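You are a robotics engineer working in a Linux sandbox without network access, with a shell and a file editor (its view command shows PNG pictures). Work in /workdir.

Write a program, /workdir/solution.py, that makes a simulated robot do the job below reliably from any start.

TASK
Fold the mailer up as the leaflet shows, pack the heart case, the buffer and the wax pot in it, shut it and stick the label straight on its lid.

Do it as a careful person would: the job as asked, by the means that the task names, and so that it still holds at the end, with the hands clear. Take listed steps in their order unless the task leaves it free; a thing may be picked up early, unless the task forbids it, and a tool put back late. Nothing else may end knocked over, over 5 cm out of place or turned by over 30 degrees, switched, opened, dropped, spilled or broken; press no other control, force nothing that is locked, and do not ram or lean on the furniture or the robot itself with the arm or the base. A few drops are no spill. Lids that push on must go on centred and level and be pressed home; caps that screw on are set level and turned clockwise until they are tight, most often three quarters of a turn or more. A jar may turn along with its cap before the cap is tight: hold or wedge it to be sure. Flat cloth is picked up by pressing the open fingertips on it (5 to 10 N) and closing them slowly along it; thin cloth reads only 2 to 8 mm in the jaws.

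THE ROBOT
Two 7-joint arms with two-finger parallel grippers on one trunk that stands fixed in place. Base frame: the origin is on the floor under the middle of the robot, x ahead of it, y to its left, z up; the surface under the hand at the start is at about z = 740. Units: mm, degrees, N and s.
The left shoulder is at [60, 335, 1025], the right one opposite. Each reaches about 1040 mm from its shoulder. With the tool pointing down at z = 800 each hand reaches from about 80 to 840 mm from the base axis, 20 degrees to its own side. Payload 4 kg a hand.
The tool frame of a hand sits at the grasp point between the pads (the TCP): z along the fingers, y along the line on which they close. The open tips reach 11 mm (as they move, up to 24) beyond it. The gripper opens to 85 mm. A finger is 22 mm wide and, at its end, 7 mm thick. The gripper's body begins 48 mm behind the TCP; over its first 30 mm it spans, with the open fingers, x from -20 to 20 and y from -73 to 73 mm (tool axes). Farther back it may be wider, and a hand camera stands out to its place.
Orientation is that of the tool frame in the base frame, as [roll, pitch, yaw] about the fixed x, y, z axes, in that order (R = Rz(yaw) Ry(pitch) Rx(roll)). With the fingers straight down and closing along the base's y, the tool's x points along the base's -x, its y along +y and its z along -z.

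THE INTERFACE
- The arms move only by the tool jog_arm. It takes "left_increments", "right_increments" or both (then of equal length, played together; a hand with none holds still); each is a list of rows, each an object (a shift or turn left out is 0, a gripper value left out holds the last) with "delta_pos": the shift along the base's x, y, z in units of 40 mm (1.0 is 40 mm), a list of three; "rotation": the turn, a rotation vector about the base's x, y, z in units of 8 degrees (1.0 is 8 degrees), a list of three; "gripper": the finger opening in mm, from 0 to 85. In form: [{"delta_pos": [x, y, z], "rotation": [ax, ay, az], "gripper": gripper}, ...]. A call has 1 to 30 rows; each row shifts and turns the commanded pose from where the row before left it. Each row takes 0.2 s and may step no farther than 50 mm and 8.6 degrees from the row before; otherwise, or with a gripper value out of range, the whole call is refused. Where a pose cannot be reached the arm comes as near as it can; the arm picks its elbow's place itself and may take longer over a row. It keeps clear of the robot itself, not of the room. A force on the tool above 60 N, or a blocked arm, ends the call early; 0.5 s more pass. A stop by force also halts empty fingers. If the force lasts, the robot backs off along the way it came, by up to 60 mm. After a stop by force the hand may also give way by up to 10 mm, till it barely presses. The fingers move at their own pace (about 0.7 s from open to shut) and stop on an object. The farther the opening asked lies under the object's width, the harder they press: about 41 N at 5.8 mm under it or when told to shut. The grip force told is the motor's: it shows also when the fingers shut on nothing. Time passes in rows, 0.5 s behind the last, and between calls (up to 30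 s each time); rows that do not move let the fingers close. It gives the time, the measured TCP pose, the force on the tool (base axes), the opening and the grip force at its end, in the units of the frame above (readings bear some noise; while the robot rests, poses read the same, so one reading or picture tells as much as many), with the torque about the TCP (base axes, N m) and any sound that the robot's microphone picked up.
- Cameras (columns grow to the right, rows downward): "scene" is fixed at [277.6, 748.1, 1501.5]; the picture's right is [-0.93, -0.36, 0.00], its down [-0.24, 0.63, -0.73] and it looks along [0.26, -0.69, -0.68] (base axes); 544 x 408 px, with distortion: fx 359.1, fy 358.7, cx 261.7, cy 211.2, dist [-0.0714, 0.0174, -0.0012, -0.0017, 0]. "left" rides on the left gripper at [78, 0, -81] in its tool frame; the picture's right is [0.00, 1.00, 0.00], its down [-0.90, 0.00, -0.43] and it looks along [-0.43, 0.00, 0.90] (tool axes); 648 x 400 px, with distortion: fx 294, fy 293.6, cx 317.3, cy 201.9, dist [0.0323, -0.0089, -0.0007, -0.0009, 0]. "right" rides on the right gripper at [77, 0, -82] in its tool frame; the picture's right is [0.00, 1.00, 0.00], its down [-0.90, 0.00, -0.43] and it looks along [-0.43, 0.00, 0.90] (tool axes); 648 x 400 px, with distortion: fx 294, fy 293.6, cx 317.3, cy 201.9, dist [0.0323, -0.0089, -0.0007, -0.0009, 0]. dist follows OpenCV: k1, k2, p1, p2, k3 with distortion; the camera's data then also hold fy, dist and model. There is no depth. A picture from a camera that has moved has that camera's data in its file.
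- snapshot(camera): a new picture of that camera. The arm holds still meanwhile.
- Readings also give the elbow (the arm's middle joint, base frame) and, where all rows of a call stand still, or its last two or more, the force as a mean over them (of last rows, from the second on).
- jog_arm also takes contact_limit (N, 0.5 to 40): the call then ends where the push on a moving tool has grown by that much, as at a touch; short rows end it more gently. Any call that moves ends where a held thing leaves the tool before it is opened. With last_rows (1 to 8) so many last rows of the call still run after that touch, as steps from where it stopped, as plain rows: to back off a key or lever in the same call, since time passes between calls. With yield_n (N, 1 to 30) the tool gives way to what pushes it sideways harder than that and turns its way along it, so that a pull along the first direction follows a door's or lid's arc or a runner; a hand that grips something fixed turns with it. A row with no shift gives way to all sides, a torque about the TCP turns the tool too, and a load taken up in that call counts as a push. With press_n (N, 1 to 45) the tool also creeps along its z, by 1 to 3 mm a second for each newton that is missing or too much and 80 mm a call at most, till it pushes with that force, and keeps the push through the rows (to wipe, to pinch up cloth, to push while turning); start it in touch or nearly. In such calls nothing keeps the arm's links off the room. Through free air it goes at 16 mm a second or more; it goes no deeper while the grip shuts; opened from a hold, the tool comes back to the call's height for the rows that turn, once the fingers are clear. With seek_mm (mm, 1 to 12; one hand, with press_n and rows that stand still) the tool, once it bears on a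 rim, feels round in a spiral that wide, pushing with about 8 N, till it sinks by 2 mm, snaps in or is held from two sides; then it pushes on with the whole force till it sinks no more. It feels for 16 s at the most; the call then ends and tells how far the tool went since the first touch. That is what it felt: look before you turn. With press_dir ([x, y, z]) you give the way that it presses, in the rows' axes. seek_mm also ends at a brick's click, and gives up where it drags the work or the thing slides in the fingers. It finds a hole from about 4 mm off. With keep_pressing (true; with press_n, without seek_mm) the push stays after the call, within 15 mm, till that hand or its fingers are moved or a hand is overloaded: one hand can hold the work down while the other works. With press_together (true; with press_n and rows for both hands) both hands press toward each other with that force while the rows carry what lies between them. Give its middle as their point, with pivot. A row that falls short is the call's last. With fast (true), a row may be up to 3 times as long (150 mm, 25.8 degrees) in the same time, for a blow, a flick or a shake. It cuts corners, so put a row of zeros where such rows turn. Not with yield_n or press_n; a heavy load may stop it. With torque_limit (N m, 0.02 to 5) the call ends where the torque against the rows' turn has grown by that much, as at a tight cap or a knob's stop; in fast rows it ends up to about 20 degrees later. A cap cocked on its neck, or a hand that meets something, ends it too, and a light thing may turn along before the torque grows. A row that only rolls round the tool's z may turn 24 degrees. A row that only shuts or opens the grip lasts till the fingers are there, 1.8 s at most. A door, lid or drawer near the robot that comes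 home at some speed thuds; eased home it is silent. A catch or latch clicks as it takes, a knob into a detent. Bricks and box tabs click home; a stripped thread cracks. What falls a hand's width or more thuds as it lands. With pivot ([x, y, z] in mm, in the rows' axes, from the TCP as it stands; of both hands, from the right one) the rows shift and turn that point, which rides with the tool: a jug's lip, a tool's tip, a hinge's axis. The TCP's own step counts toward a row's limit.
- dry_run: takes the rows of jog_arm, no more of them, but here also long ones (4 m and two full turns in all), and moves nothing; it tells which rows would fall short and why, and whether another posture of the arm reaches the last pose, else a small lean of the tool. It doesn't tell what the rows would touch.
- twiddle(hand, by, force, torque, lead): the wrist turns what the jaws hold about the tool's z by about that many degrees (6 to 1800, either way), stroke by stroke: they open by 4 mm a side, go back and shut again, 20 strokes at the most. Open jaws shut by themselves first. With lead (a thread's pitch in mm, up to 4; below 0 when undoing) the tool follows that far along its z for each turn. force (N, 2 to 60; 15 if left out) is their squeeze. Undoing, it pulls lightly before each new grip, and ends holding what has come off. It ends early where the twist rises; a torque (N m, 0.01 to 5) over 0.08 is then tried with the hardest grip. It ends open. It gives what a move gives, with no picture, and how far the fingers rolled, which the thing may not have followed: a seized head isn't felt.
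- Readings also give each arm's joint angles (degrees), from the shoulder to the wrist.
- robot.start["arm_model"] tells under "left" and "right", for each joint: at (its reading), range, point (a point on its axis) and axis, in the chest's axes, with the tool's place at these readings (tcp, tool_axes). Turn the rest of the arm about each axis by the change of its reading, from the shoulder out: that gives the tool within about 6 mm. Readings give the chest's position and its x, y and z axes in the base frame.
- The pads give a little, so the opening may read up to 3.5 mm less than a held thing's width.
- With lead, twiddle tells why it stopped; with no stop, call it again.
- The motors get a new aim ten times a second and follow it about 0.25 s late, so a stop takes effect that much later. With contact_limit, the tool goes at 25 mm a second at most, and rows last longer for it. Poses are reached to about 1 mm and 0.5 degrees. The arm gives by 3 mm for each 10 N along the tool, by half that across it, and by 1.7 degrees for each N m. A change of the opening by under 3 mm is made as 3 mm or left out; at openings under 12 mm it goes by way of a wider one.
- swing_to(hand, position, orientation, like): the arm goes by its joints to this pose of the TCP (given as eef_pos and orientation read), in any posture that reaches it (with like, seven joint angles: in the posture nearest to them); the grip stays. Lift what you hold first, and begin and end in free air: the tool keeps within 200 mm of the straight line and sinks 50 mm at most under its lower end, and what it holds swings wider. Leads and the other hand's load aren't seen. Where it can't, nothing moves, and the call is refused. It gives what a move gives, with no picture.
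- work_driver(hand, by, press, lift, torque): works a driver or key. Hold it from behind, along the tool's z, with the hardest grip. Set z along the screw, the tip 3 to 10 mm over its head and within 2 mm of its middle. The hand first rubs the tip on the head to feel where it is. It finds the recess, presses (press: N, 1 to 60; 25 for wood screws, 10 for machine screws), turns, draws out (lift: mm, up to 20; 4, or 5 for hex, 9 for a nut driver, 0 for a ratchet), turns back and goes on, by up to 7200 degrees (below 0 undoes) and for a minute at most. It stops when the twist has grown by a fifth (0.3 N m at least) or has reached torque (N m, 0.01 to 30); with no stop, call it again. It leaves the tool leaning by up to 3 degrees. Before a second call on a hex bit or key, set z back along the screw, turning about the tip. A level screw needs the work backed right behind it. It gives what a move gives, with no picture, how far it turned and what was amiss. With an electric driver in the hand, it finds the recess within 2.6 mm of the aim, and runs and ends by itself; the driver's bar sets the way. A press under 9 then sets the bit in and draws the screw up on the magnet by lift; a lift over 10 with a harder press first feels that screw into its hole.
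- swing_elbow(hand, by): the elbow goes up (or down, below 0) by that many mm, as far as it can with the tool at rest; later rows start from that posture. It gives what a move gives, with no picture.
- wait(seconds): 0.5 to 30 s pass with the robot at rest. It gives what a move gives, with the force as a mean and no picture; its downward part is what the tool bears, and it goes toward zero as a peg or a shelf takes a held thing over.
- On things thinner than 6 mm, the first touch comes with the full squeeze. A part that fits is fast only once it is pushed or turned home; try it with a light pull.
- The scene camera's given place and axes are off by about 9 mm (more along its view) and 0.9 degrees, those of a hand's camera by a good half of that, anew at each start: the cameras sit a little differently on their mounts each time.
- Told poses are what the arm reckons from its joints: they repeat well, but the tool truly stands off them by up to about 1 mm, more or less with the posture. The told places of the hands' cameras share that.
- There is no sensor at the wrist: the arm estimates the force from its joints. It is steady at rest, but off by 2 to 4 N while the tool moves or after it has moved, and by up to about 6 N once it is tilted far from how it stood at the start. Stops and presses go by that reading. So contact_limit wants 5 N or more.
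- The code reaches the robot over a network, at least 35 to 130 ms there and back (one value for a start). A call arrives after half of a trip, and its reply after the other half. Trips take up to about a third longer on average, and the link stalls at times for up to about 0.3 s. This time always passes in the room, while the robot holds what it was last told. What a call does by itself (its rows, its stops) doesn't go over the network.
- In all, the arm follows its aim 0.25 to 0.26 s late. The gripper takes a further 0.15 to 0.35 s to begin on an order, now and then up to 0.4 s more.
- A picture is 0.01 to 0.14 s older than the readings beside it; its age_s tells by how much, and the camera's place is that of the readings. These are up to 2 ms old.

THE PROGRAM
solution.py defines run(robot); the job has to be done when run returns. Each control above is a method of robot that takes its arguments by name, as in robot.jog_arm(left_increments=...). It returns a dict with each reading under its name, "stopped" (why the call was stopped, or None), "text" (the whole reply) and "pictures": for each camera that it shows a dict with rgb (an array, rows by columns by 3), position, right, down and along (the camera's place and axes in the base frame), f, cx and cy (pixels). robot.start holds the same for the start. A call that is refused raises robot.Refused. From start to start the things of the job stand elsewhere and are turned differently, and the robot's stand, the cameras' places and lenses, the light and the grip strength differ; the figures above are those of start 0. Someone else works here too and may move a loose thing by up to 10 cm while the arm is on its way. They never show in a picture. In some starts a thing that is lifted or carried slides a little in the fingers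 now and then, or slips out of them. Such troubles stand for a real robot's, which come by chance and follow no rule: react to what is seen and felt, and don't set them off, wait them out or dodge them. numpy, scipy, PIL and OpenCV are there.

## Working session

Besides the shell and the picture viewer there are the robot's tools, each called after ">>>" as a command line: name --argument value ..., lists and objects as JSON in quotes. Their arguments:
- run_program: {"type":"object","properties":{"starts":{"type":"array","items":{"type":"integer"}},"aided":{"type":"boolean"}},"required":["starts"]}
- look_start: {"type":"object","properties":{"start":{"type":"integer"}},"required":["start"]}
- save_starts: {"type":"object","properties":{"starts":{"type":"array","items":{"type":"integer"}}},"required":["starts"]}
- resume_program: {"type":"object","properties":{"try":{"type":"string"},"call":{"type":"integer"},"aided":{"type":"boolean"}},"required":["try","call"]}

Start 0 reads:
time_s: 0.0
left_eef_pos: [418.7, 190.6, 1082.3]
left_orientation: [180.0, 0.0, -179.9]
left_wrist_force: [0.0, 0.0, 0.0]
left_wrist_torque: [0.0, 0.0, 0.0]
left_opening: 85.1
left_finger_force: 0.1
left_joint angles: [-2.2, 12.2, -29.2, 87.7, 6.0, 81.6, 152.6]
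left_elbow: [144.9, 339.2, 1437.0]
right_eef_pos: [516.7, -171.1, 1042.2]
right_orientation: [179.9, 0.2, 180.0]
right_wrist_force: [0.0, 0.0, 0.0]
right_wrist_torque: [0.0, 0.0, 0.0]
right_opening: 85.1
right_finger_force: 0.1
right_joint angles: [-7.1, 30.8, -45.4, 74.9, 21.6, 82.7, 143.3]
right_elbow: [268.9, -363.2, 1388.0]
chest position: [0.1, 0.0, 1025.0]
chest axes: [[1.0, 0.0004, 0.0], [-0.0004, 1.0, 0.0], [0.0, 0.0, 1.0]]
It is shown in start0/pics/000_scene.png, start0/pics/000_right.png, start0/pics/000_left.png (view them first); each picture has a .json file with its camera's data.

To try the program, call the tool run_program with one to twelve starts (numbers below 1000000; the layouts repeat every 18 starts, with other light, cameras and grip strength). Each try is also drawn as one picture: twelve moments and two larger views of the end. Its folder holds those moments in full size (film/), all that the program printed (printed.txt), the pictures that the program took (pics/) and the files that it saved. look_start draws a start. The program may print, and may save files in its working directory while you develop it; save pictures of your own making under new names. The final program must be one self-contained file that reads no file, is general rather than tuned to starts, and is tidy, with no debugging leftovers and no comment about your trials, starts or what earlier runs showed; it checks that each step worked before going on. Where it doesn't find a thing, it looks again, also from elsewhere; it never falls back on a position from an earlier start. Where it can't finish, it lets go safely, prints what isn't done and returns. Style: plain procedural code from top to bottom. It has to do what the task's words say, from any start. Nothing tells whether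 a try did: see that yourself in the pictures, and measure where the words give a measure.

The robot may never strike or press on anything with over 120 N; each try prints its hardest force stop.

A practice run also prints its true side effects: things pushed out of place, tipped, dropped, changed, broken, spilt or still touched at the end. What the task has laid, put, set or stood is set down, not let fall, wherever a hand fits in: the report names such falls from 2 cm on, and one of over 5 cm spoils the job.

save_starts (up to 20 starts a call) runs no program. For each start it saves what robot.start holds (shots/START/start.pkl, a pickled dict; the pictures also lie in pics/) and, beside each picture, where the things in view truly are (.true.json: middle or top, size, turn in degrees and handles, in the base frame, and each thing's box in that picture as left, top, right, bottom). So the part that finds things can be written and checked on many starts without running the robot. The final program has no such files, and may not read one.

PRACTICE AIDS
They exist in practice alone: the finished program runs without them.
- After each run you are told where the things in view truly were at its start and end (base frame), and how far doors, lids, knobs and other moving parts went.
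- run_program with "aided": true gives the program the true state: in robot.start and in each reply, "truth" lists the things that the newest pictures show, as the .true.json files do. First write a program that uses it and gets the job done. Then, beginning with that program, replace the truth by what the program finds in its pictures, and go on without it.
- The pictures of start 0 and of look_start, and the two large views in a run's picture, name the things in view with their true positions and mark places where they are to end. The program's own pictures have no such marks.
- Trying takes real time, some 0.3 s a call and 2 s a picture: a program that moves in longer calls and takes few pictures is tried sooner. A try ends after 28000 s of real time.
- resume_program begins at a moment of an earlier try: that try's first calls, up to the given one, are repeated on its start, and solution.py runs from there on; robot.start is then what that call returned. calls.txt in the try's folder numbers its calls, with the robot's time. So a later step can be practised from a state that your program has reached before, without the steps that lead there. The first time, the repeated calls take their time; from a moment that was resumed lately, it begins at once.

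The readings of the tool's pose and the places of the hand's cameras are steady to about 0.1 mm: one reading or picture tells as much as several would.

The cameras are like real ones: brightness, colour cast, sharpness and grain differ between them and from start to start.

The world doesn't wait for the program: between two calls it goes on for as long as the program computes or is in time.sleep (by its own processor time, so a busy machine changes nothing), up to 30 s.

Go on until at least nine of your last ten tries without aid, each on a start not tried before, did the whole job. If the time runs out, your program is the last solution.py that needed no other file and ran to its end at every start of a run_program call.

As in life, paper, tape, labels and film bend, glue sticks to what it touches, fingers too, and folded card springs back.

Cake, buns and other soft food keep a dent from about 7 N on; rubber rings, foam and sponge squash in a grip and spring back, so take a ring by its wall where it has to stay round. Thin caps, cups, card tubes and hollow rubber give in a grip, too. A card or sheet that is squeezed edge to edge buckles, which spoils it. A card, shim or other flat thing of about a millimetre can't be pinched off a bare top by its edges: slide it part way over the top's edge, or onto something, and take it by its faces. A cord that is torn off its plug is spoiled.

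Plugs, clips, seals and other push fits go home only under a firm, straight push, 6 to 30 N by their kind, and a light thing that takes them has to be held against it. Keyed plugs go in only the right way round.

```bash
cd /workdir; ls -laR . | head -50; nproc; free -g; python3 -c "import numpy, scipy, cv2, PIL; print(numpy.__version__, scipy.__version__, cv2.__version__, PIL.__version__)"; python3 --version
```

```text
.:
total 16
drwxr-xr-x  4 agent agent 4096 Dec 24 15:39 .
drwxr-xr-x 22 root  root  4096 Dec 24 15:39 ..
drwxr-xr-x  2 agent agent 4096 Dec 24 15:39 pics
drwxr-xr-x  3 agent agent 4096 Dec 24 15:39 start0

./pics:
total 8
drwxr-xr-x 2 agent agent 4096 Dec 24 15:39 .
drwxr-xr-x 4 agent agent 4096 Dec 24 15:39 ..

./start0:
total 12
drwxr-xr-x 3 agent agent 4096 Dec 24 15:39 .
drwxr-xr-x 4 agent agent 4096 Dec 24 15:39 ..
drwxr-xr-x 2 agent agent 4096 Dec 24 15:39 pics

./start0/pics:
total 1008
drwxr-xr-x 2 agent agent   4096 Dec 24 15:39 .
drwxr-xr-x 3 agent agent   4096 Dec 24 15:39 ..
-rw-r--r-- 1 agent agent    270 Jan  1  1970 000_left.json
-rw-r--r-- 1 agent agent 361392 Jan  1  1970 000_left.png
-rw-r--r-- 1 agent agent    274 Jan  1  1970 000_right.json
-rw-r--r-- 1 agent agent 321792 Jan  1  1970 000_right.png
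-rw-r--r-- 1 agent agent    277 Jan  1  1970 000_scene.json
-rw-r--r-- 1 agent agent 320979 Jan  1  1970 000_scene.png
2
               total        used        free      shared  buff/cache   available
Mem:               3           0           3           0           0           3
Swap:              0           0           0
2.3.5 1.16.1 4.12.0 12.3.0
Python 3.13.15
```

View /workdir/start0/pics/000_scene.png

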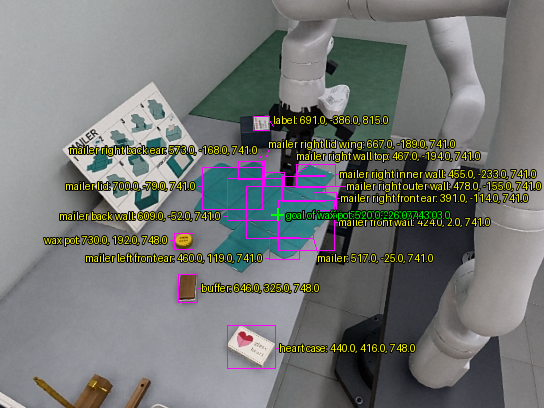

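View /workdir/start0/pics/000_right.png

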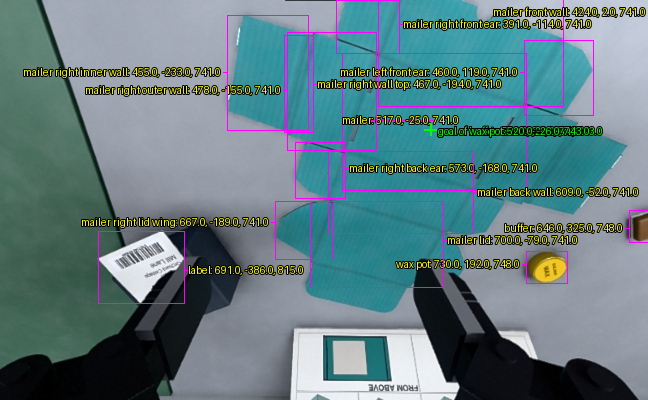

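View /workdir/start0/pics/000_left.png

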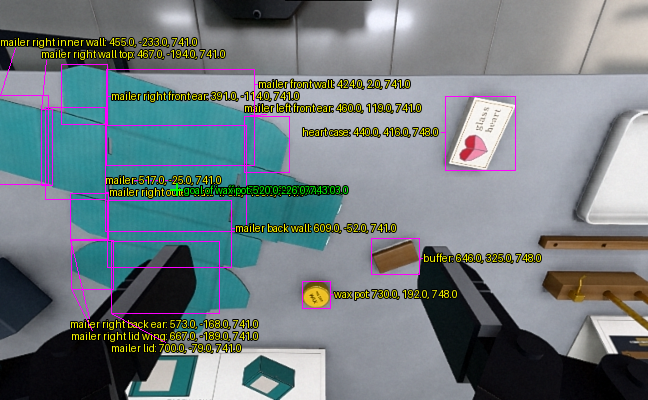

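>>> save_starts --starts '[0,1,2,3,4,5,6,7,8,9,10,11,12,13,14,15,16,17]'

```text
shots/0: start.pkl, pics/000_scene.true.json, pics/000_right.true.json, pics/000_left.true.json
shots/1: start.pkl, pics/000_scene.true.json, pics/000_right.true.json, pics/000_left.true.json
shots/2: start.pkl, pics/000_scene.true.json, pics/000_right.true.json, pics/000_left.true.json
shots/3: start.pkl, pics/000_scene.true.json, pics/000_right.true.json, pics/000_left.true.json
shots/4: start.pkl, pics/000_scene.true.json, pics/000_right.true.json, pics/000_left.true.json
shots/5: start.pkl, pics/000_scene.true.json, pics/000_right.true.json, pics/000_left.true.json
shots/6: start.pkl, pics/000_scene.true.json, pics/000_right.true.json, pics/000_left.true.json
shots/7: start.pkl, pics/000_scene.true.json, pics/000_right.true.json, pics/000_left.true.json
shots/8: start.pkl, pics/000_scene.true.json, pics/000_right.true.json, pics/000_left.true.json
shots/9: start.pkl, pics/000_scene.true.json, pics/000_right.true.json, pics/000_left.true.json
shots/10: start.pkl, pics/000_scene.true.json, pics/000_right.true.json, pics/000_left.true.json
shots/11: start.pkl, pics/000_scene.true.json, pics/000_right.true.json, pics/000_left.true.json
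shots/12: start.pkl, pics/000_scene.true.json, pics/000_right.true.json, pics/000_left.true.json
shots/13: start.pkl, pics/000_scene.true.json, pics/000_right.true.json, pics/000_left.true.json
shots/14: start.pkl, pics/000_scene.true.json, pics/000_right.true.json, pics/000_left.true.json
shots/15: start.pkl, pics/000_scene.true.json, pics/000_right.true.json, pics/000_left.true.json
shots/16: start.pkl, pics/000_scene.true.json, pics/000_right.true.json, pics/000_left.true.json
shots/17: start.pkl, pics/000_scene.true.json, pics/000_right.true.json, pics/000_left.true.json
```

```bash
cd /workdir; cat start0/pics/*.json; ls -R shots | head -40
```

```text
{"position": [340.9, 190.7, 1162.1], "right": [-0.0016, 1.0, -0.0007], "down": [0.9024, 0.0018, 0.431], "along": [0.431, -0.0, -0.9024], "f": 294.0, "cx": 317.3, "cy": 201.9, "fy": 293.6, "dist": [0.0323, -0.0089, -0.0007, -0.0009, 0], "model": "radial", "age_s": 0.056}{"position": [439.9, -170.9, 1123.2], "right": [0.0009, 1.0, 0.0008], "down": [0.9013, -0.0012, 0.4333], "along": [0.4333, 0.0003, -0.9013], "f": 294.0, "cx": 317.3, "cy": 201.9, "fy": 293.6, "dist": [0.0323, -0.0089, -0.0007, -0.0009, 0], "model": "radial", "age_s": 0.023}{"position": [277.6, 748.1, 1501.5], "right": [-0.9342, -0.3569, 0.0], "down": [-0.2422, 0.6339, -0.7345], "along": [0.2621, -0.6861, -0.6786], "f": 359.1, "cx": 261.7, "cy": 211.2, "fy": 358.7, "dist": [-0.0714, 0.0174, -0.0012, -0.0017, 0], "model": "radial", "age_s": 0.055}shots:
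0
1
10
11
12
13
14
15
16
17
2
3
4
5
6
7
8
9

shots/0:
pics
start.pkl

shots/0/pics:
000_left.json
000_left.png
000_left.true.json
000_right.json
000_right.png
000_right.true.json
000_scene.json
000_scene.png
000_scene.true.json

shots/1:
pics
start.pkl

shots/1/pics:
```

```bash
cd /workdir; cat shots/0/pics/000_scene.true.json; echo; cat shots/0/pics/000_right.true.json; echo; python3 -c "
import pickle
d=pickle.load(open('shots/0/start.pkl','rb'))
for k,v in d.items():
    if k=='pictures':
        for c,p in v.items(): print(c,{a:(b if a!='rgb' else b.shape) for a,b in p.items()})
    else: print(k,v)
"
```

```text
{"time_s": 0.0, "things": [{"name": "mailer", "centre": [517.0, -25.0, 741.0], "size": [196.0, 118.0, 3.0], "yaw": -106.0, "tilt": 0, "foot_top_z": [740.0, 743.0], "box": [246, 186, 313, 238]}, {"name": "heart case", "centre": [440.0, 416.0, 748.0], "size": [90.0, 56.0, 16.0], "yaw": 170.0, "tilt": 0, "foot_top_z": [740.0, 756.0], "box": [227, 325, 275, 368]}, {"name": "mailer inside", "top": [520.0, -26.0, 743.0], "size": [152.0, 91.0], "yaw": -106.0}, {"name": "buffer", "centre": [646.0, 325.0, 748.0], "size": [70.0, 40.0, 16.0], "yaw": 115.0, "tilt": 0, "foot_top_z": [740.0, 756.0], "box": [178, 274, 197, 302]}, {"name": "wax pot", "centre": [730.0, 192.0, 748.0], "size": [50.0, 50.0, 17.0], "yaw": 25.0, "tilt": 0, "foot_top_z": [740.0, 757.0], "box": [174, 233, 193, 249]}, {"name": "label", "centre": [691.0, -386.0, 815.0], "size": [100.0, 91.0, 0.0], "yaw": -65.0, "tilt": 0, "foot_top_z": [814.0, 816.0], "box": [253, 116, 269, 130]}, {"name": "mailer right outer wall", "centre": [478.0, -155.0, 741.0], "moves": "turns", "axis": [-0.96, 0.28, 0.0], "pivot": [489.0, -119.0, 741.0], "now": -0.0, "shut_open": [90.0, 0.0], "box": [282, 176, 325, 201]}, {"name":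 "mailer right wall top", "centre": [467.0, -194.0, 741.0], "moves": "turns", "axis": [-0.96, 0.28, 0.0], "pivot": [468.0, -191.0, 741.0], "now": 0.0, "shut_open": [90.0, 0.0], "box": [296, 175, 325, 187]}, {"name": "mailer right back ear", "centre": [573.0, -168.0, 741.0], "handles": [[564.0, -187.0, 741.0]], "moves": "turns", "axis": [-0.96, 0.28, 0.0], "pivot": [583.0, -143.0, 741.0], "now": 0.0, "shut_open": [90.0, 0.0], "box": [264, 172, 284, 186]}, {"name": "mailer right inner wall", "centre": [455.0, -233.0, 741.0], "handles": [[447.0, -261.0, 741.0]], "moves": "turns", "axis": [-0.96, 0.28, 0.0], "pivot": [466.0, -198.0, 741.0], "now": 0.0, "shut_open": [90.0, 0.0], "box": [296, 164, 335, 186]}, {"name": "mailer right front ear", "centre": [391.0, -114.0, 741.0], "handles": [[389.0, -135.0, 741.0]], "moves": "turns", "axis": [-0.96, 0.28, 0.0], "pivot": [396.0, -88.0, 741.0], "now": -0.0, "shut_open": [90.0, 0.0], "box": [313, 192, 336, 210]}, {"name": "mailer back wall", "centre": [609.0, -52.0, 741.0], "moves": "turns", "axis": [-0.28, -0.96, 0.0], "pivot": [573.0, -42.0, 741.0], "now": -0.0, "shut_open": [90.0, 0.0], "box": [227, 178, 281, 220]}, {"name": "mailer right lid wing", "centre": [667.0, -189.0, 741.0], "handles": [[669.0, -221.0, 741.0]], "moves": "turns", "axis": [-0.96, 0.28, 0.0], "pivot": [674.0, -162.0, 741.0], "now": 0.0, "shut_open": [90.0, 0.0], "box": [238, 161, 264, 179]}, {"name": "mailer left front ear", "centre": [460.0, 119.0, 741.0], "handles": [[469.0, 137.0, 741.0]], "moves": "turns", "axis": [0.96, -0.28, 0.0], "pivot": [450.0, 94.0, 741.0], "now": -0.0, "shut_open": [90.0, 0.0], "box": [269, 237, 299, 259]}, {"name": "mailer front wall", "centre": [424.0, 2.0, 741.0], "moves": "turns", "axis": [0.28, 0.96, 0.0], "pivot": [460.0, -8.0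, 741.0], "now": -0.0, "shut_open": [90.0, 0.0], "box": [278, 200, 334, 250]}, {"name": "mailer lid", "centre": [700.0, -79.0, 741.0], "moves": "turns", "axis": [-0.28, -0.96, 0.0], "pivot": [645.0, -63.0, 741.0], "now": -0.0, "shut_open": [90.0, 0.0], "box": [202, 167, 262, 209]}]}
{"time_s": 0.0, "things": [{"name": "mailer", "centre": [517.0, -25.0, 741.0], "size": [196.0, 118.0, 3.0], "yaw": -106.0, "tilt": 0, "foot_top_z": [740.0, 743.0], "box": [342, 53, 526, 190]}, {"name": "heart case", "centre": [440.0, 416.0, 748.0], "size": [90.0, 56.0, 16.0], "yaw": 170.0, "tilt": 0, "foot_top_z": [740.0, 756.0]}, {"name": "mailer inside", "top": [520.0, -26.0, 743.0], "size": [152.0, 91.0], "yaw": -106.0}, {"name": "buffer", "centre": [646.0, 325.0, 748.0], "size": [70.0, 40.0, 16.0], "yaw": 115.0, "tilt": 0, "foot_top_z": [740.0, 756.0], "box": [629, 210, 649, 242]}, {"name": "wax pot", "centre": [730.0, 192.0, 748.0], "size": [50.0, 50.0, 17.0], "yaw": 25.0, "tilt": 0, "foot_top_z": [740.0, 757.0], "box": [526, 251, 567, 283]}, {"name": "label", "centre": [691.0, -386.0, 815.0], "size": [100.0, 91.0, 0.0], "yaw": -65.0, "tilt": 0, "foot_top_z": [814.0, 816.0], "box": [98, 231, 184, 303]}, {"name": "mailer right outer wall", "centre": [478.0, -155.0, 741.0], "moves": "turns", "axis": [-0.96, 0.28, 0.0], "pivot": [489.0, -119.0, 741.0], "now": -0.0, "shut_open": [90.0, 0.0], "box": [287, 32, 376, 150]}, {"name": "mailer right wall top", "centre": [467.0, -194.0, 741.0], "moves": "turns", "axis": [-0.96, 0.28, 0.0], "pivot": [468.0, -191.0, 741.0], "now": 0.0, "shut_open": [90.0, 0.0], "box": [284, 35, 313, 132]}, {"name": "mailer right back ear", "centre": [573.0, -168.0, 741.0], "handles": [[564.0, -187.0, 741.0]], "moves": "turns", "axis": [-0.96, 0.28, 0.0], "pivot": [583.0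, -143.0, 741.0], "now": 0.0, "shut_open": [90.0, 0.0], "box": [295, 142, 345, 198]}, {"name": "mailer right inner wall", "centre": [455.0, -233.0, 741.0], "handles": [[447.0, -261.0, 741.0]], "moves": "turns", "axis": [-0.96, 0.28, 0.0], "pivot": [466.0, -198.0, 741.0], "now": 0.0, "shut_open": [90.0, 0.0], "box": [227, 15, 308, 130]}, {"name": "mailer right front ear", "centre": [391.0, -114.0, 741.0], "handles": [[389.0, -135.0, 741.0]], "moves": "turns", "axis": [-0.96, 0.28, 0.0], "pivot": [396.0, -88.0, 741.0], "now": -0.0, "shut_open": [90.0, 0.0], "box": [336, 0, 399, 53]}, {"name": "mailer back wall", "centre": [609.0, -52.0, 741.0], "moves": "turns", "axis": [-0.28, -0.96, 0.0], "pivot": [573.0, -42.0, 741.0], "now": -0.0, "shut_open": [90.0, 0.0], "box": [328, 151, 473, 233]}, {"name": "mailer right lid wing", "centre": [667.0, -189.0, 741.0], "handles": [[669.0, -221.0, 741.0]], "moves": "turns", "axis": [-0.96, 0.28, 0.0], "pivot": [674.0, -162.0, 741.0], "now": 0.0, "shut_open": [90.0, 0.0], "box": [275, 201, 333, 259]}, {"name": "mailer left front ear", "centre": [460.0, 119.0, 741.0], "handles": [[469.0, 137.0, 741.0]], "moves": "turns", "axis": [0.96, -0.28, 0.0], "pivot": [450.0, 94.0, 741.0], "now": -0.0, "shut_open": [90.0, 0.0], "box": [524, 40, 593, 115]}, {"name": "mailer front wall", "centre": [424.0, 2.0, 741.0], "moves": "turns", "axis": [0.28, 0.96, 0.0], "pivot": [460.0, -8.0, 741.0], "now": -0.0, "shut_open": [90.0, 0.0], "box": [378, -2, 563, 106]}, {"name": "mailer lid", "centre": [700.0, -79.0, 741.0], "moves": "turns", "axis": [-0.28, -0.96, 0.0], "pivot": [645.0, -63.0, 741.0], "now": -0.0, "shut_open": [90.0, 0.0], "box": [310, 201, 443, 287]}]}
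stopped None
text time_s: 0.0
left_eef_pos: [418.7, 190.6, 1082.3]
left_orientation: [180.0, 0.0, -179.9]
left_wrist_force: [0.0, 0.0, 0.0]
left_wrist_torque: [0.0, 0.0, 0.0]
left_opening: 85.1
left_finger_force: 0.1
left_joint angles: [-2.2, 12.2, -29.2, 87.7, 6.0, 81.6, 152.6]
left_elbow: [144.9, 339.2, 1437.0]
right_eef_pos: [516.7, -171.1, 1042.2]
right_orientation: [179.9, 0.2, 180.0]
right_wrist_force: [0.0, 0.0, 0.0]
right_wrist_torque: [0.0, 0.0, 0.0]
right_opening: 85.1
right_finger_force: 0.1
right_joint angles: [-7.1, 30.8, -45.4, 74.9, 21.6, 82.7, 143.3]
right_elbow: [268.9, -363.2, 1388.0]
chest position: [0.1, 0.0, 1025.0]
chest axes: [[1.0, 0.0004, 0.0], [-0.0004, 1.0, 0.0], [0.0, 0.0, 1.0]]
time_s 0.0
left_eef_pos [418.7, 190.6, 1082.3]
left_orientation [180.0, 0.0, -179.9]
left_wrist_force [0.0, 0.0, 0.0]
left_wrist_torque [0.0, 0.0, 0.0]
left_opening 85.1
left_finger_force 0.1
left_joint angles [-2.2, 12.2, -29.2, 87.7, 6.0, 81.6, 152.6]
left_elbow [144.9, 339.2, 1437.0]
right_eef_pos [516.7, -171.1, 1042.2]
right_orientation [179.9, 0.2, 180.0]
right_wrist_force [0.0, 0.0, 0.0]
right_wrist_torque [0.0, 0.0, 0.0]
right_opening 85.1
right_finger_force 0.1
right_joint angles [-7.1, 30.8, -45.4, 74.9, 21.6, 82.7, 143.3]
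right_elbow [268.9, -363.2, 1388.0]
chest position [0.1, 0.0, 1025.0]
chest axes [[1.0, 0.0004, 0.0], [-0.0004, 1.0, 0.0], [0.0, 0.0, 1.0]]
scene {'position': array([ 277.6,  748.1, 1501.5]), 'right': array([-0.9342, -0.3569,  0.    ]), 'down': array([-0.2422,  0.6339, -0.7345]), 'along': array([ 0.2621, -0.6861, -0.6786]), 'f': 359.1, 'cx': 261.7, 'cy': 211.2, 'fy': 358.7, 'dist': array([-0.0714,  0.0174, -0.0012, -0.0017,  0.    ]), 'model': 'radial', 'age_s': 0.055, 'rgb': (408, 544, 3)}
right {'position': array([ 439.9, -170.9, 1123.2]), 'right': array([9.e-04, 1.e+00, 8.e-04]), 'down': array([ 0.9013, -0.0012,  0.4333]), 'along': array([ 4.333e-01,  3.000e-04, -9.013e-01]), 'f': 294.0, 'cx': 317.3, 'cy': 201.9, 'fy': 293.6, 'dist': array([ 0.0323, -0.0089, -0.0007, -0.0009,  0.    ]), 'model': 'radial', 'age_s': 0.023, 'rgb': (400, 648, 3)}
left {'position': array([ 340.9,  190.7, 1162.1]), 'right': array([-1.6e-03,  1.0e+00, -7.0e-04]), 'down': array([0.9024, 0.0018, 0.431 ]), 'along': array([ 0.431 , -0.    , -0.9024]), 'f': 294.0, 'cx': 317.3, 'cy': 201.9, 'fy': 293.6, 'dist': array([ 0.0323, -0.0089, -0.0007, -0.0009,  0.    ]), 'model': 'radial', 'age_s': 0.056, 'rgb': (400, 648, 3)}
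arm_model {'left': {'at': [-2.17, 12.17, -29.2, 87.74, 5.97, 81.64, 152.56], 'range': [[-175.0, 175.0], [-126.0, 126.0], [-175.0, 175.0], [2.0, 145.0], [-175.0, 175.0], [-117.0, 117.0], [-175.0, 175.0]], 'point': [[60.0, 330.0, -128.4], [59.8, 335.4, 0.0], [103.9, 343.4, 205.7], [145.4, 339.4, 412.0], [325.7, 239.0, 382.3], [418.7, 190.7, 366.9], [418.6, 190.5, 199.5]], 'axis': [[0.0, 0.0, -1.0], [-0.0378, 0.9993, 0.0], [0.2107, 0.008, 0.9775], [0.4436, 0.8903, -0.1029], [0.8787, -0.4546, -0.1454], [0.4595, 0.8882, 0.0], [0.0, 0.0001, -1.0]], 'slides': [False, False, False, False, False, False, False], 'tcp': [418.6, 190.5, 57.4], 'tool_axes': [[-1.0, -0.0014, 0.0], [-0.0014, 1.0, 0.0001], [0.0, 0.0001, -1.0]]}, 'right': {'at': [-7.15, 30.81, -45.37, 74.94, 21.56, 82.67, 143.26], 'range': [[-175.0, 175.0], [-126.0, 126.0], [-175.0, 175.0], [2.0, 145.0], [-175.0, 175.0], [-117.0, 117.0], [-175.0, 175.0]], 'point': [[60.0, -330.0, -128.4], [59.3, -335.3, 0.0], [165.5, -355.1, 180.7], [269.1, -363.5, 363.7], [431.6, -235.1, 340.1], [515.8, -172.1, 326.9], [516.1, -171.7, 159.4]], 'axis': [[0.0, 0.0, 1.0], [0.1244, 0.9922, 0.0], [-0.5083, 0.0637, -0.8588], [-0.519, 0.7732, 0.3645], [-0.7957, -0.5928, 0.1244], [-0.5974, 0.8019, -0.0001], [-0.0026, -0.0018, 1.0]], 'slides': [False, False, False, False, False, False, False], 'tcp': [516.5, -171.4, 17.4], 'tool_axes': [[-1.0, 0.0009, -0.0026], [0.0009, 1.0, 0.0018], [0.0026, 0.0018, -1.0]]}}
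```

```bash
cd /workdir; python3 -c "
from PIL import Image
for name in ['scene','left','right']:
  for part in range(2):
    ims=[Image.open(f'shots/{i}/pics/000_{name}.png') for i in range(part*9,part*9+9)]
    w,h=ims[0].size
    M=Image.new('RGB',(w*3,h*3))
    for i,im in enumerate(ims): M.paste(im,((i%3)*w,(i//3)*h))
    M.save(f'/tmp/m_{name}{part}.png')
"
```

```text
(no output)
```

View /tmp/m_scene0.png

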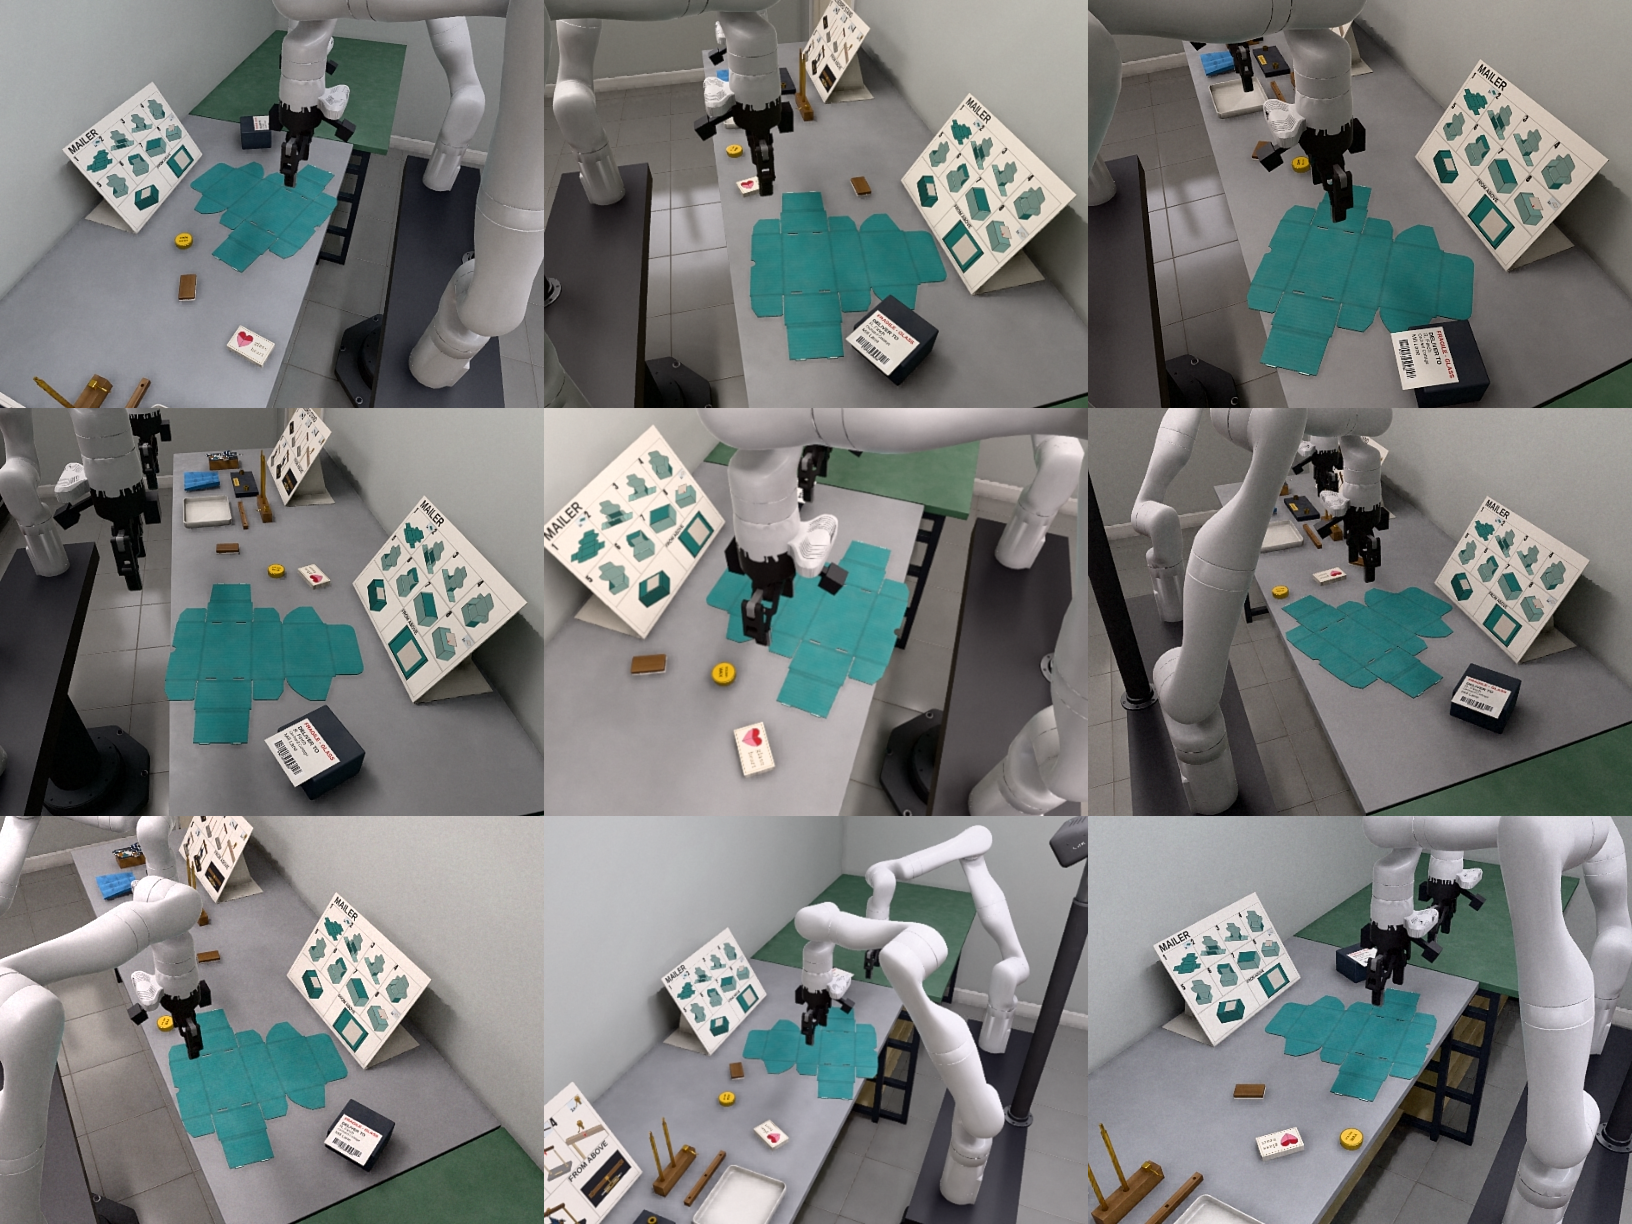

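View /tmp/m_scene1.png

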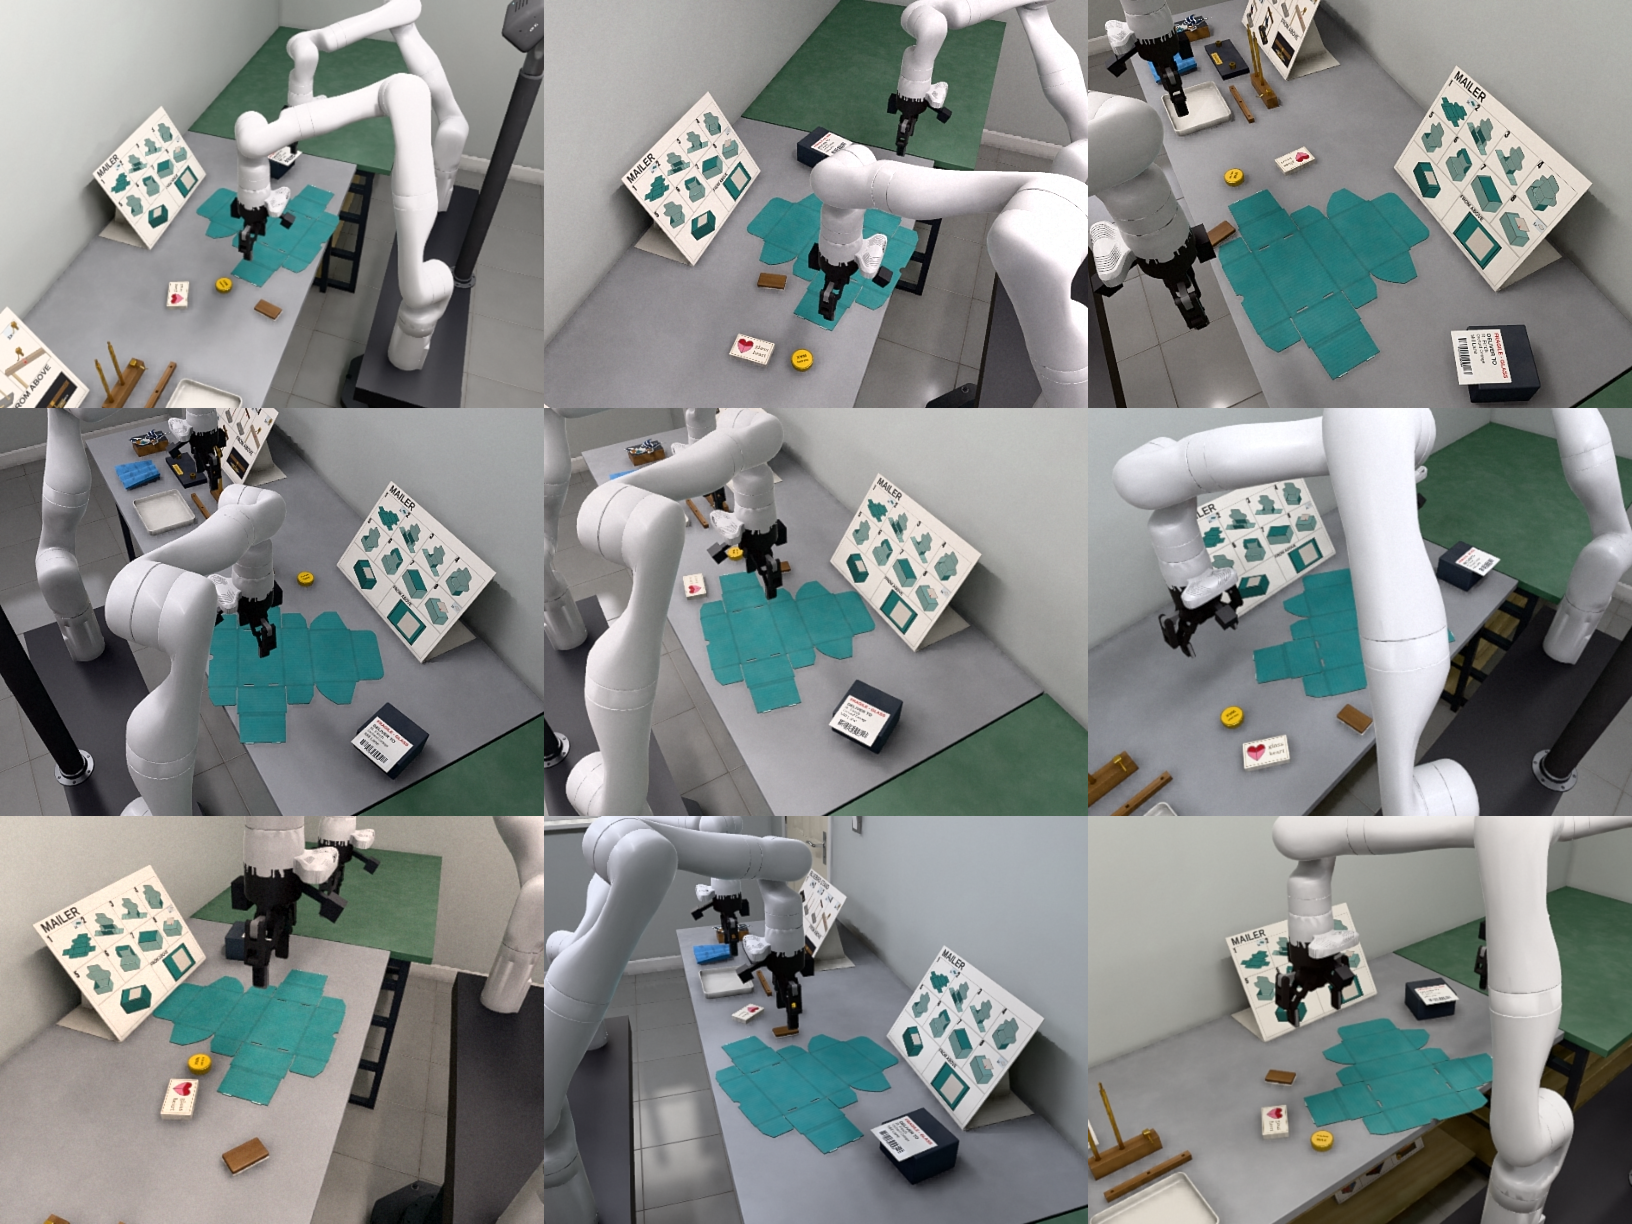

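```bash
cd /workdir; python3 -c "
import json,pickle
for i in range(18):
    T={}
    for c in ['scene','left','right']:
        for t in json.load(open(f'shots/{i}/pics/000_{c}.true.json'))['things']: T[t['name']]=t
    d=pickle.load(open(f'shots/{i}/start.pkl','rb'))
    print(i,' | '.join(f\"{n[:6]} {T[n]['centre']} {T[n]['size']} {T[n]['yaw']}\" for n in ['mailer','heart case','buffer','wax pot','label'] if n in T).replace('.0',''))
    print('    ',d['left_eef_pos'],d['right_eef_pos'],d['chest position'],d['chest axes'][0],d['arm_model']['left']['point'][1], d['pictures']['left']['f'])
names=set()
for i in range(18):
    for c in ['scene','left','right']:
        for t in json.load(open(f'shots/{i}/pics/000_{c}.true.json'))['things']: names.add(t['name'])
print(names)
"
```

```text
0 mailer [517, -25, 741] [196, 118, 3] -106 | heart  [440, 416, 748] [90, 56, 16] 170 | buffer [646, 325, 748] [70, 40, 16] 115 | wax po [730, 192, 748] [50, 50, 17] 25 | label [691, -386, 815] [100, 91, 0] -65
     [418.7, 190.6, 1082.3] [516.7, -171.1, 1042.2] [0.1, 0.0, 1025.0] [1.0, 0.0004, 0.0] [59.8, 335.4, 0.0] 294.0
1 mailer [547, -30, 741] [196, 118, 3] -99 | heart  [464, 273, 748] [90, 56, 16] 14 | buffer [754, 204, 748] [70, 40, 16] -91 | wax po [427, 454, 748] [50, 50, 17] 60 | label [622, -314, 815] [100, 91, 0] -59
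     [484.3, 246.5, 1039.0] [446.8, -107.4, 1074.5] [0.1, 0.0, 1024.5] [1.0, 0.0, 0.0] [59.2, 335.3, 0.0] 294.0
2 mailer [528, -87, 742] [196, 118, 3] -125 | heart  [661, 343, 748] [90, 56, 16] -104 | buffer [494, 338, 748] [70, 40, 16] 61 | wax po [576, 238, 748] [50, 50, 17] -113 | label [596, -393, 815] [100, 91, 0] -104
     [471.3, 270.4, 1009.7] [511.5, -183.8, 1027.0] [-0.1, 0.0, 1024.8] [1.0, 0.0, 0.0] [56.7, 334.3, 0.0] 294.0
3 mailer [551, -88, 741] [196, 118, 3] -98 | heart  [825, 155, 748] [90, 56, 16] 106 | buffer [592, 339, 748] [70, 40, 16] -6 | wax po [721, 196, 748] [50, 50, 17] -19 | label [655, -420, 815] [100, 91, 0] -69
     [422.1, 181.8, 1065.3] [413.1, -201.3, 1076.8] [-0.3, 0.2, 1024.7] [1.0, 0.0, 0.0] [60.2, 335.4, 0.0] 294.0
4 mailer [432, 4, 741] [196, 118, 3] -92 | heart  [497, 365, 748] [90, 56, 16] 126 | buffer [780, 267, 748] [70, 40, 16] 25 | wax po [618, 237, 748] [50, 50, 17] 114 | label [661, -321, 815] [100, 91, 0] -90
     [473.8, 266.0, 1043.5] [533.4, -103.4, 1003.2] [-0.1, -0.0, 1025.0] [1.0, 0.0004, 0.0] [58.5, 335.2, 0.0] 294.0
5 mailer [488, 28, 741] [196, 118, 3] -68 | heart  [530, 355, 748] [90, 56, 16] -172 | buffer [654, 406, 748] [70, 40, 16] -48 | wax po [362, 319, 748] [50, 50, 17] -11 | label [629, -342, 815] [100, 91, 0] -52
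     [523.3, 345.4, 1009.6] [447.7, -104.8, 1039.5] [0.2, 0.1, 1024.6] [1.0, 0.0, 0.0] [56.8, 334.3, 0.0] 294.0
6 mailer [562, -5, 741] [196, 118, 3] -98 | heart  [581, 424, 748] [90, 56, 16] 111 | buffer [695, 470, 748] [70, 40, 16] 170 | wax po [479, 242, 748] [50, 50, 17] 52 | label [740, -332, 815] [100, 91, 0] -60
     [544.6, 310.9, 989.3] [445.0, -117.4, 1072.6] [0.1, 0.0, 1024.6] [1.0, 0.0, 0.0] [57.1, 334.5, 0.0] 294.0
7 mailer [548, -105, 741] [196, 118, 3] -71 | heart  [576, 351, 748] [90, 56, 16] -28 | buffer [800, 144, 748] [70, 40, 16] -54 | wax po [762, 273, 748] [50, 50, 17] -68 | label [677, -445, 815] [100, 91, 0] -103
     [495.7, 222.5, 1041.6] [484.3, -247.0, 988.1] [-0.1, -0.0, 1024.8] [1.0, 0.0, 0.0] [58.2, 335.1, 0.0] 294.0
8 mailer [560, -95, 741] [196, 118, 3] -80 | heart  [574, 363, 748] [90, 56, 16] 50 | buffer [732, 261, 748] [70, 40, 16] -151 | wax po [448, 279, 748] [50, 50, 17] -90 | label [744, -374, 815] [100, 91, 0] -116
     [428.5, 167.8, 1067.4] [439.4, -136.8, 1051.9] [0.1, -0.0, 1024.9] [1.0, 0.0004, 0.0] [60.3, 335.4, 0.0] 294.0
9 mailer [501, -23, 741] [196, 118, 3] -101 | heart  [708, 351, 748] [90, 56, 16] -68 | buffer [448, 313, 748] [70, 40, 16] 167 | wax po [599, 272, 748] [50, 50, 17] -38 | label [613, -332, 815] [100, 91, 0] -104
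     [471.0, 342.9, 1025.9] [517.4, -166.6, 989.5] [0.2, -0.0, 1024.8] [1.0, 0.0004, 0.0] [63.8, 333.8, 0.0] 294.0
10 mailer [537, -95, 741] [196, 118, 3] -98 | heart  [672, 281, 748] [90, 56, 16] -176 | buffer [710, 83, 748] [70, 40, 16] -168 | wax po [555, 263, 748] [50, 50, 17] 35 | label [731, -433, 815] [100, 91, 0] -106
     [493.0, 228.6, 981.7] [478.5, -257.7, 1018.1] [-0.0, -0.0, 1024.7] [1.0, 0.0004, 0.0] [59.0, 335.3, 0.0] 294.0
11 mailer [575, 139, 741] [196, 118, 3] -86 | heart  [710, 449, 748] [90, 56, 16] -174 | buffer [457, 309, 748] [70, 40, 16] -162 | wax po [548, 467, 748] [50, 50, 17] 55 | label [782, -228, 815] [100, 91, 0] -116
     [472.1, 412.6, 1061.9] [375.9, -14.2, 1029.7] [-0.0, -0.1, 1024.8] [1.0, 0.0, 0.0] [62.1, 334.9, 0.0] 294.0
12 mailer [462, 100, 741] [196, 118, 3] -115 | heart  [490, 559, 748] [90, 56, 16] 96 | buffer [626, 394, 748] [70, 40, 16] -102 | wax po [709, 294, 748] [50, 50, 17] -2 | label [567, -284, 815] [100, 91, 0] -74
     [487.8, 464.9, 1066.7] [373.0, -50.5, 1033.9] [0.1, 0.1, 1024.8] [1.0, 0.0, 0.0] [60.5, 335.4, 0.0] 294.0
13 mailer [501, 104, 741] [196, 118, 3] -103 | heart  [423, 348, 748] [90, 56, 16] 77 | buffer [671, 303, 748] [70, 40, 16] 166 | wax po [589, 429, 748] [50, 50, 17] -111 | label [558, -302, 815] [100, 91, 0] -62
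     [514.9, 356.8, 1004.0] [454.9, -65.6, 1074.9] [-0.1, -0.0, 1024.9] [1.0, 0.0, 0.0] [62.4, 334.8, 0.0] 294.0
14 mailer [467, 4, 741] [196, 118, 3] -124 | heart  [407, 350, 748] [90, 56, 16] -125 | buffer [324, 171, 748] [70, 40, 16] -177 | wax po [527, 344, 748] [50, 50, 17] 81 | label [370, -426, 815] [100, 91, 0] -90
     [531.1, 324.7, 988.6] [516.3, -169.2, 984.8] [0.0, -0.1, 1024.9] [1.0, 0.0, 0.0] [62.9, 334.5, 0.0] 294.0
15 mailer [562, -40, 741] [196, 118, 3] -89 | heart  [664, 262, 748] [90, 56, 16] 109 | buffer [498, 335, 748] [70, 40, 16] 53 | wax po [674, 163, 748] [50, 50, 17] 108 | label [736, -353, 815] [100, 91, 0] -81
     [503.0, 206.1, 1043.6] [507.4, -193.3, 986.1] [-0.0, 0.0, 1024.8] [1.0, 0.0, 0.0] [59.5, 335.4, 0.0] 294.0
16 mailer [539, -30, 741] [196, 118, 3] -73 | heart  [522, 350, 748] [90, 56, 16] -141 | buffer [605, 214, 748] [70, 40, 16] 3 | wax po [664, 337, 748] [50, 50, 17] -120 | label [701, -362, 815] [100, 91, 0] -79
     [474.5, 264.5, 1009.4] [521.6, -151.8, 1016.7] [-0.0, 0.0, 1024.9] [1.0, 0.0, 0.0] [63.5, 326.0, 0.0] 294.0
17 mailer [481, 145, 741] [196, 118, 3] -110 | heart  [584, 468, 748] [90, 56, 16] 149 | buffer [711, 368, 748] [70, 40, 16] 37 | wax po [467, 424, 748] [50, 50, 17] -141 | label [668, -149, 815] [100, 91, 0] -114
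     [456.4, 428.8, 1080.3] [376.3, -3.7, 1028.5] [0.0, -0.1, 1024.9] [1.0, 0.0, 0.0] [60.3, 335.4, 0.0] 294.0
{'mailer left lid wing', 'mailer lid', 'mailer left inner wall', 'mailer left outer wall', 'buffer', 'mailer right outer wall', 'mailer inside', 'mailer left front ear', 'mailer front wall', 'mailer right front ear', 'mailer right back ear', 'heart case', 'label', 'wax pot', 'mailer', 'label feeder', 'mailer tuck flap', 'mailer left wall top', 'mailer right lid wing', 'mailer left back ear', 'mailer right wall top', 'mailer back wall', 'mailer right inner wall'}
```

```bash
mkdir -p /workdir/dev; cd /workdir; cat > dev/lib0.py <<'EOF'
import numpy as np, cv2, json
from scipy.spatial.transform import Rotation as Rot
S = {}
def pose(h):
    return np.array(S['r'][h+'_eef_pos'],float), Rot.from_euler('xyz', S['r'][h+'_orientation'], degrees=True)
def rows_to(p0,r0,p1,r1,g=None,step=45,ang=8):
    d=np.array(p1,float)-p0; w=(r1*r0.inv()).as_rotvec(degrees=True)
    n=int(max(1,np.ceil(np.linalg.norm(d)/step),np.ceil(np.linalg.norm(w)/ang)))
    row={'delta_pos':list(map(float,d/n/40)),'rotation':list(map(float,w/n/8))}
    if g is not None: row['gripper']=float(g)
    return [dict(row) for _ in range(n)]
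def go(robot,h,p,r=None,g=None,**kw):
    p0,r0=pose(h)
    rows=rows_to(p0,r0,p,r if r is not None else r0,g)
    for i in range(0,len(rows),30):
        S['r']=robot.jog_arm(**{h+'_increments':rows[i:i+30]},**kw)
    print(h,np.round(p,1),'->',S['r'][h+'_eef_pos'],S['r'][h+'_orientation'],S['r']['stopped'],S['r'][h+'_wrist_force'])
    return S['r']
DOWN=Rot.from_matrix(np.diag([-1.,1,-1]))
def Ry(a): return Rot.from_euler('y',a,degrees=True)
def Rz(a): return Rot.from_euler('z',a,degrees=True)
def Rx(a): return Rot.from_euler('x',a,degrees=True)
EOF
cat dev/lib0.py > solution.py; cat >> solution.py <<'EOF'
def run(robot):
    S['r']=robot.start
    r=go(robot,'right',[600,-60,1000],Ry(-20)*DOWN)
    print(r['text']); print(r.keys(), r['pictures'].keys())
    robot.snapshot(camera='right')
    go(robot,'right',[760,-60,950],Ry(-20)*DOWN)
    robot.snapshot(camera='right')
    go(robot,'right',[480,-30,1000],Ry(25)*DOWN)
    robot.snapshot(camera='right')
    go(robot,'right',[650,-330,930],Ry(10)*DOWN)
    r=robot.snapshot(camera='right')
    print(r['text']); print(r.keys())
EOF
```

```text
(no output)
```

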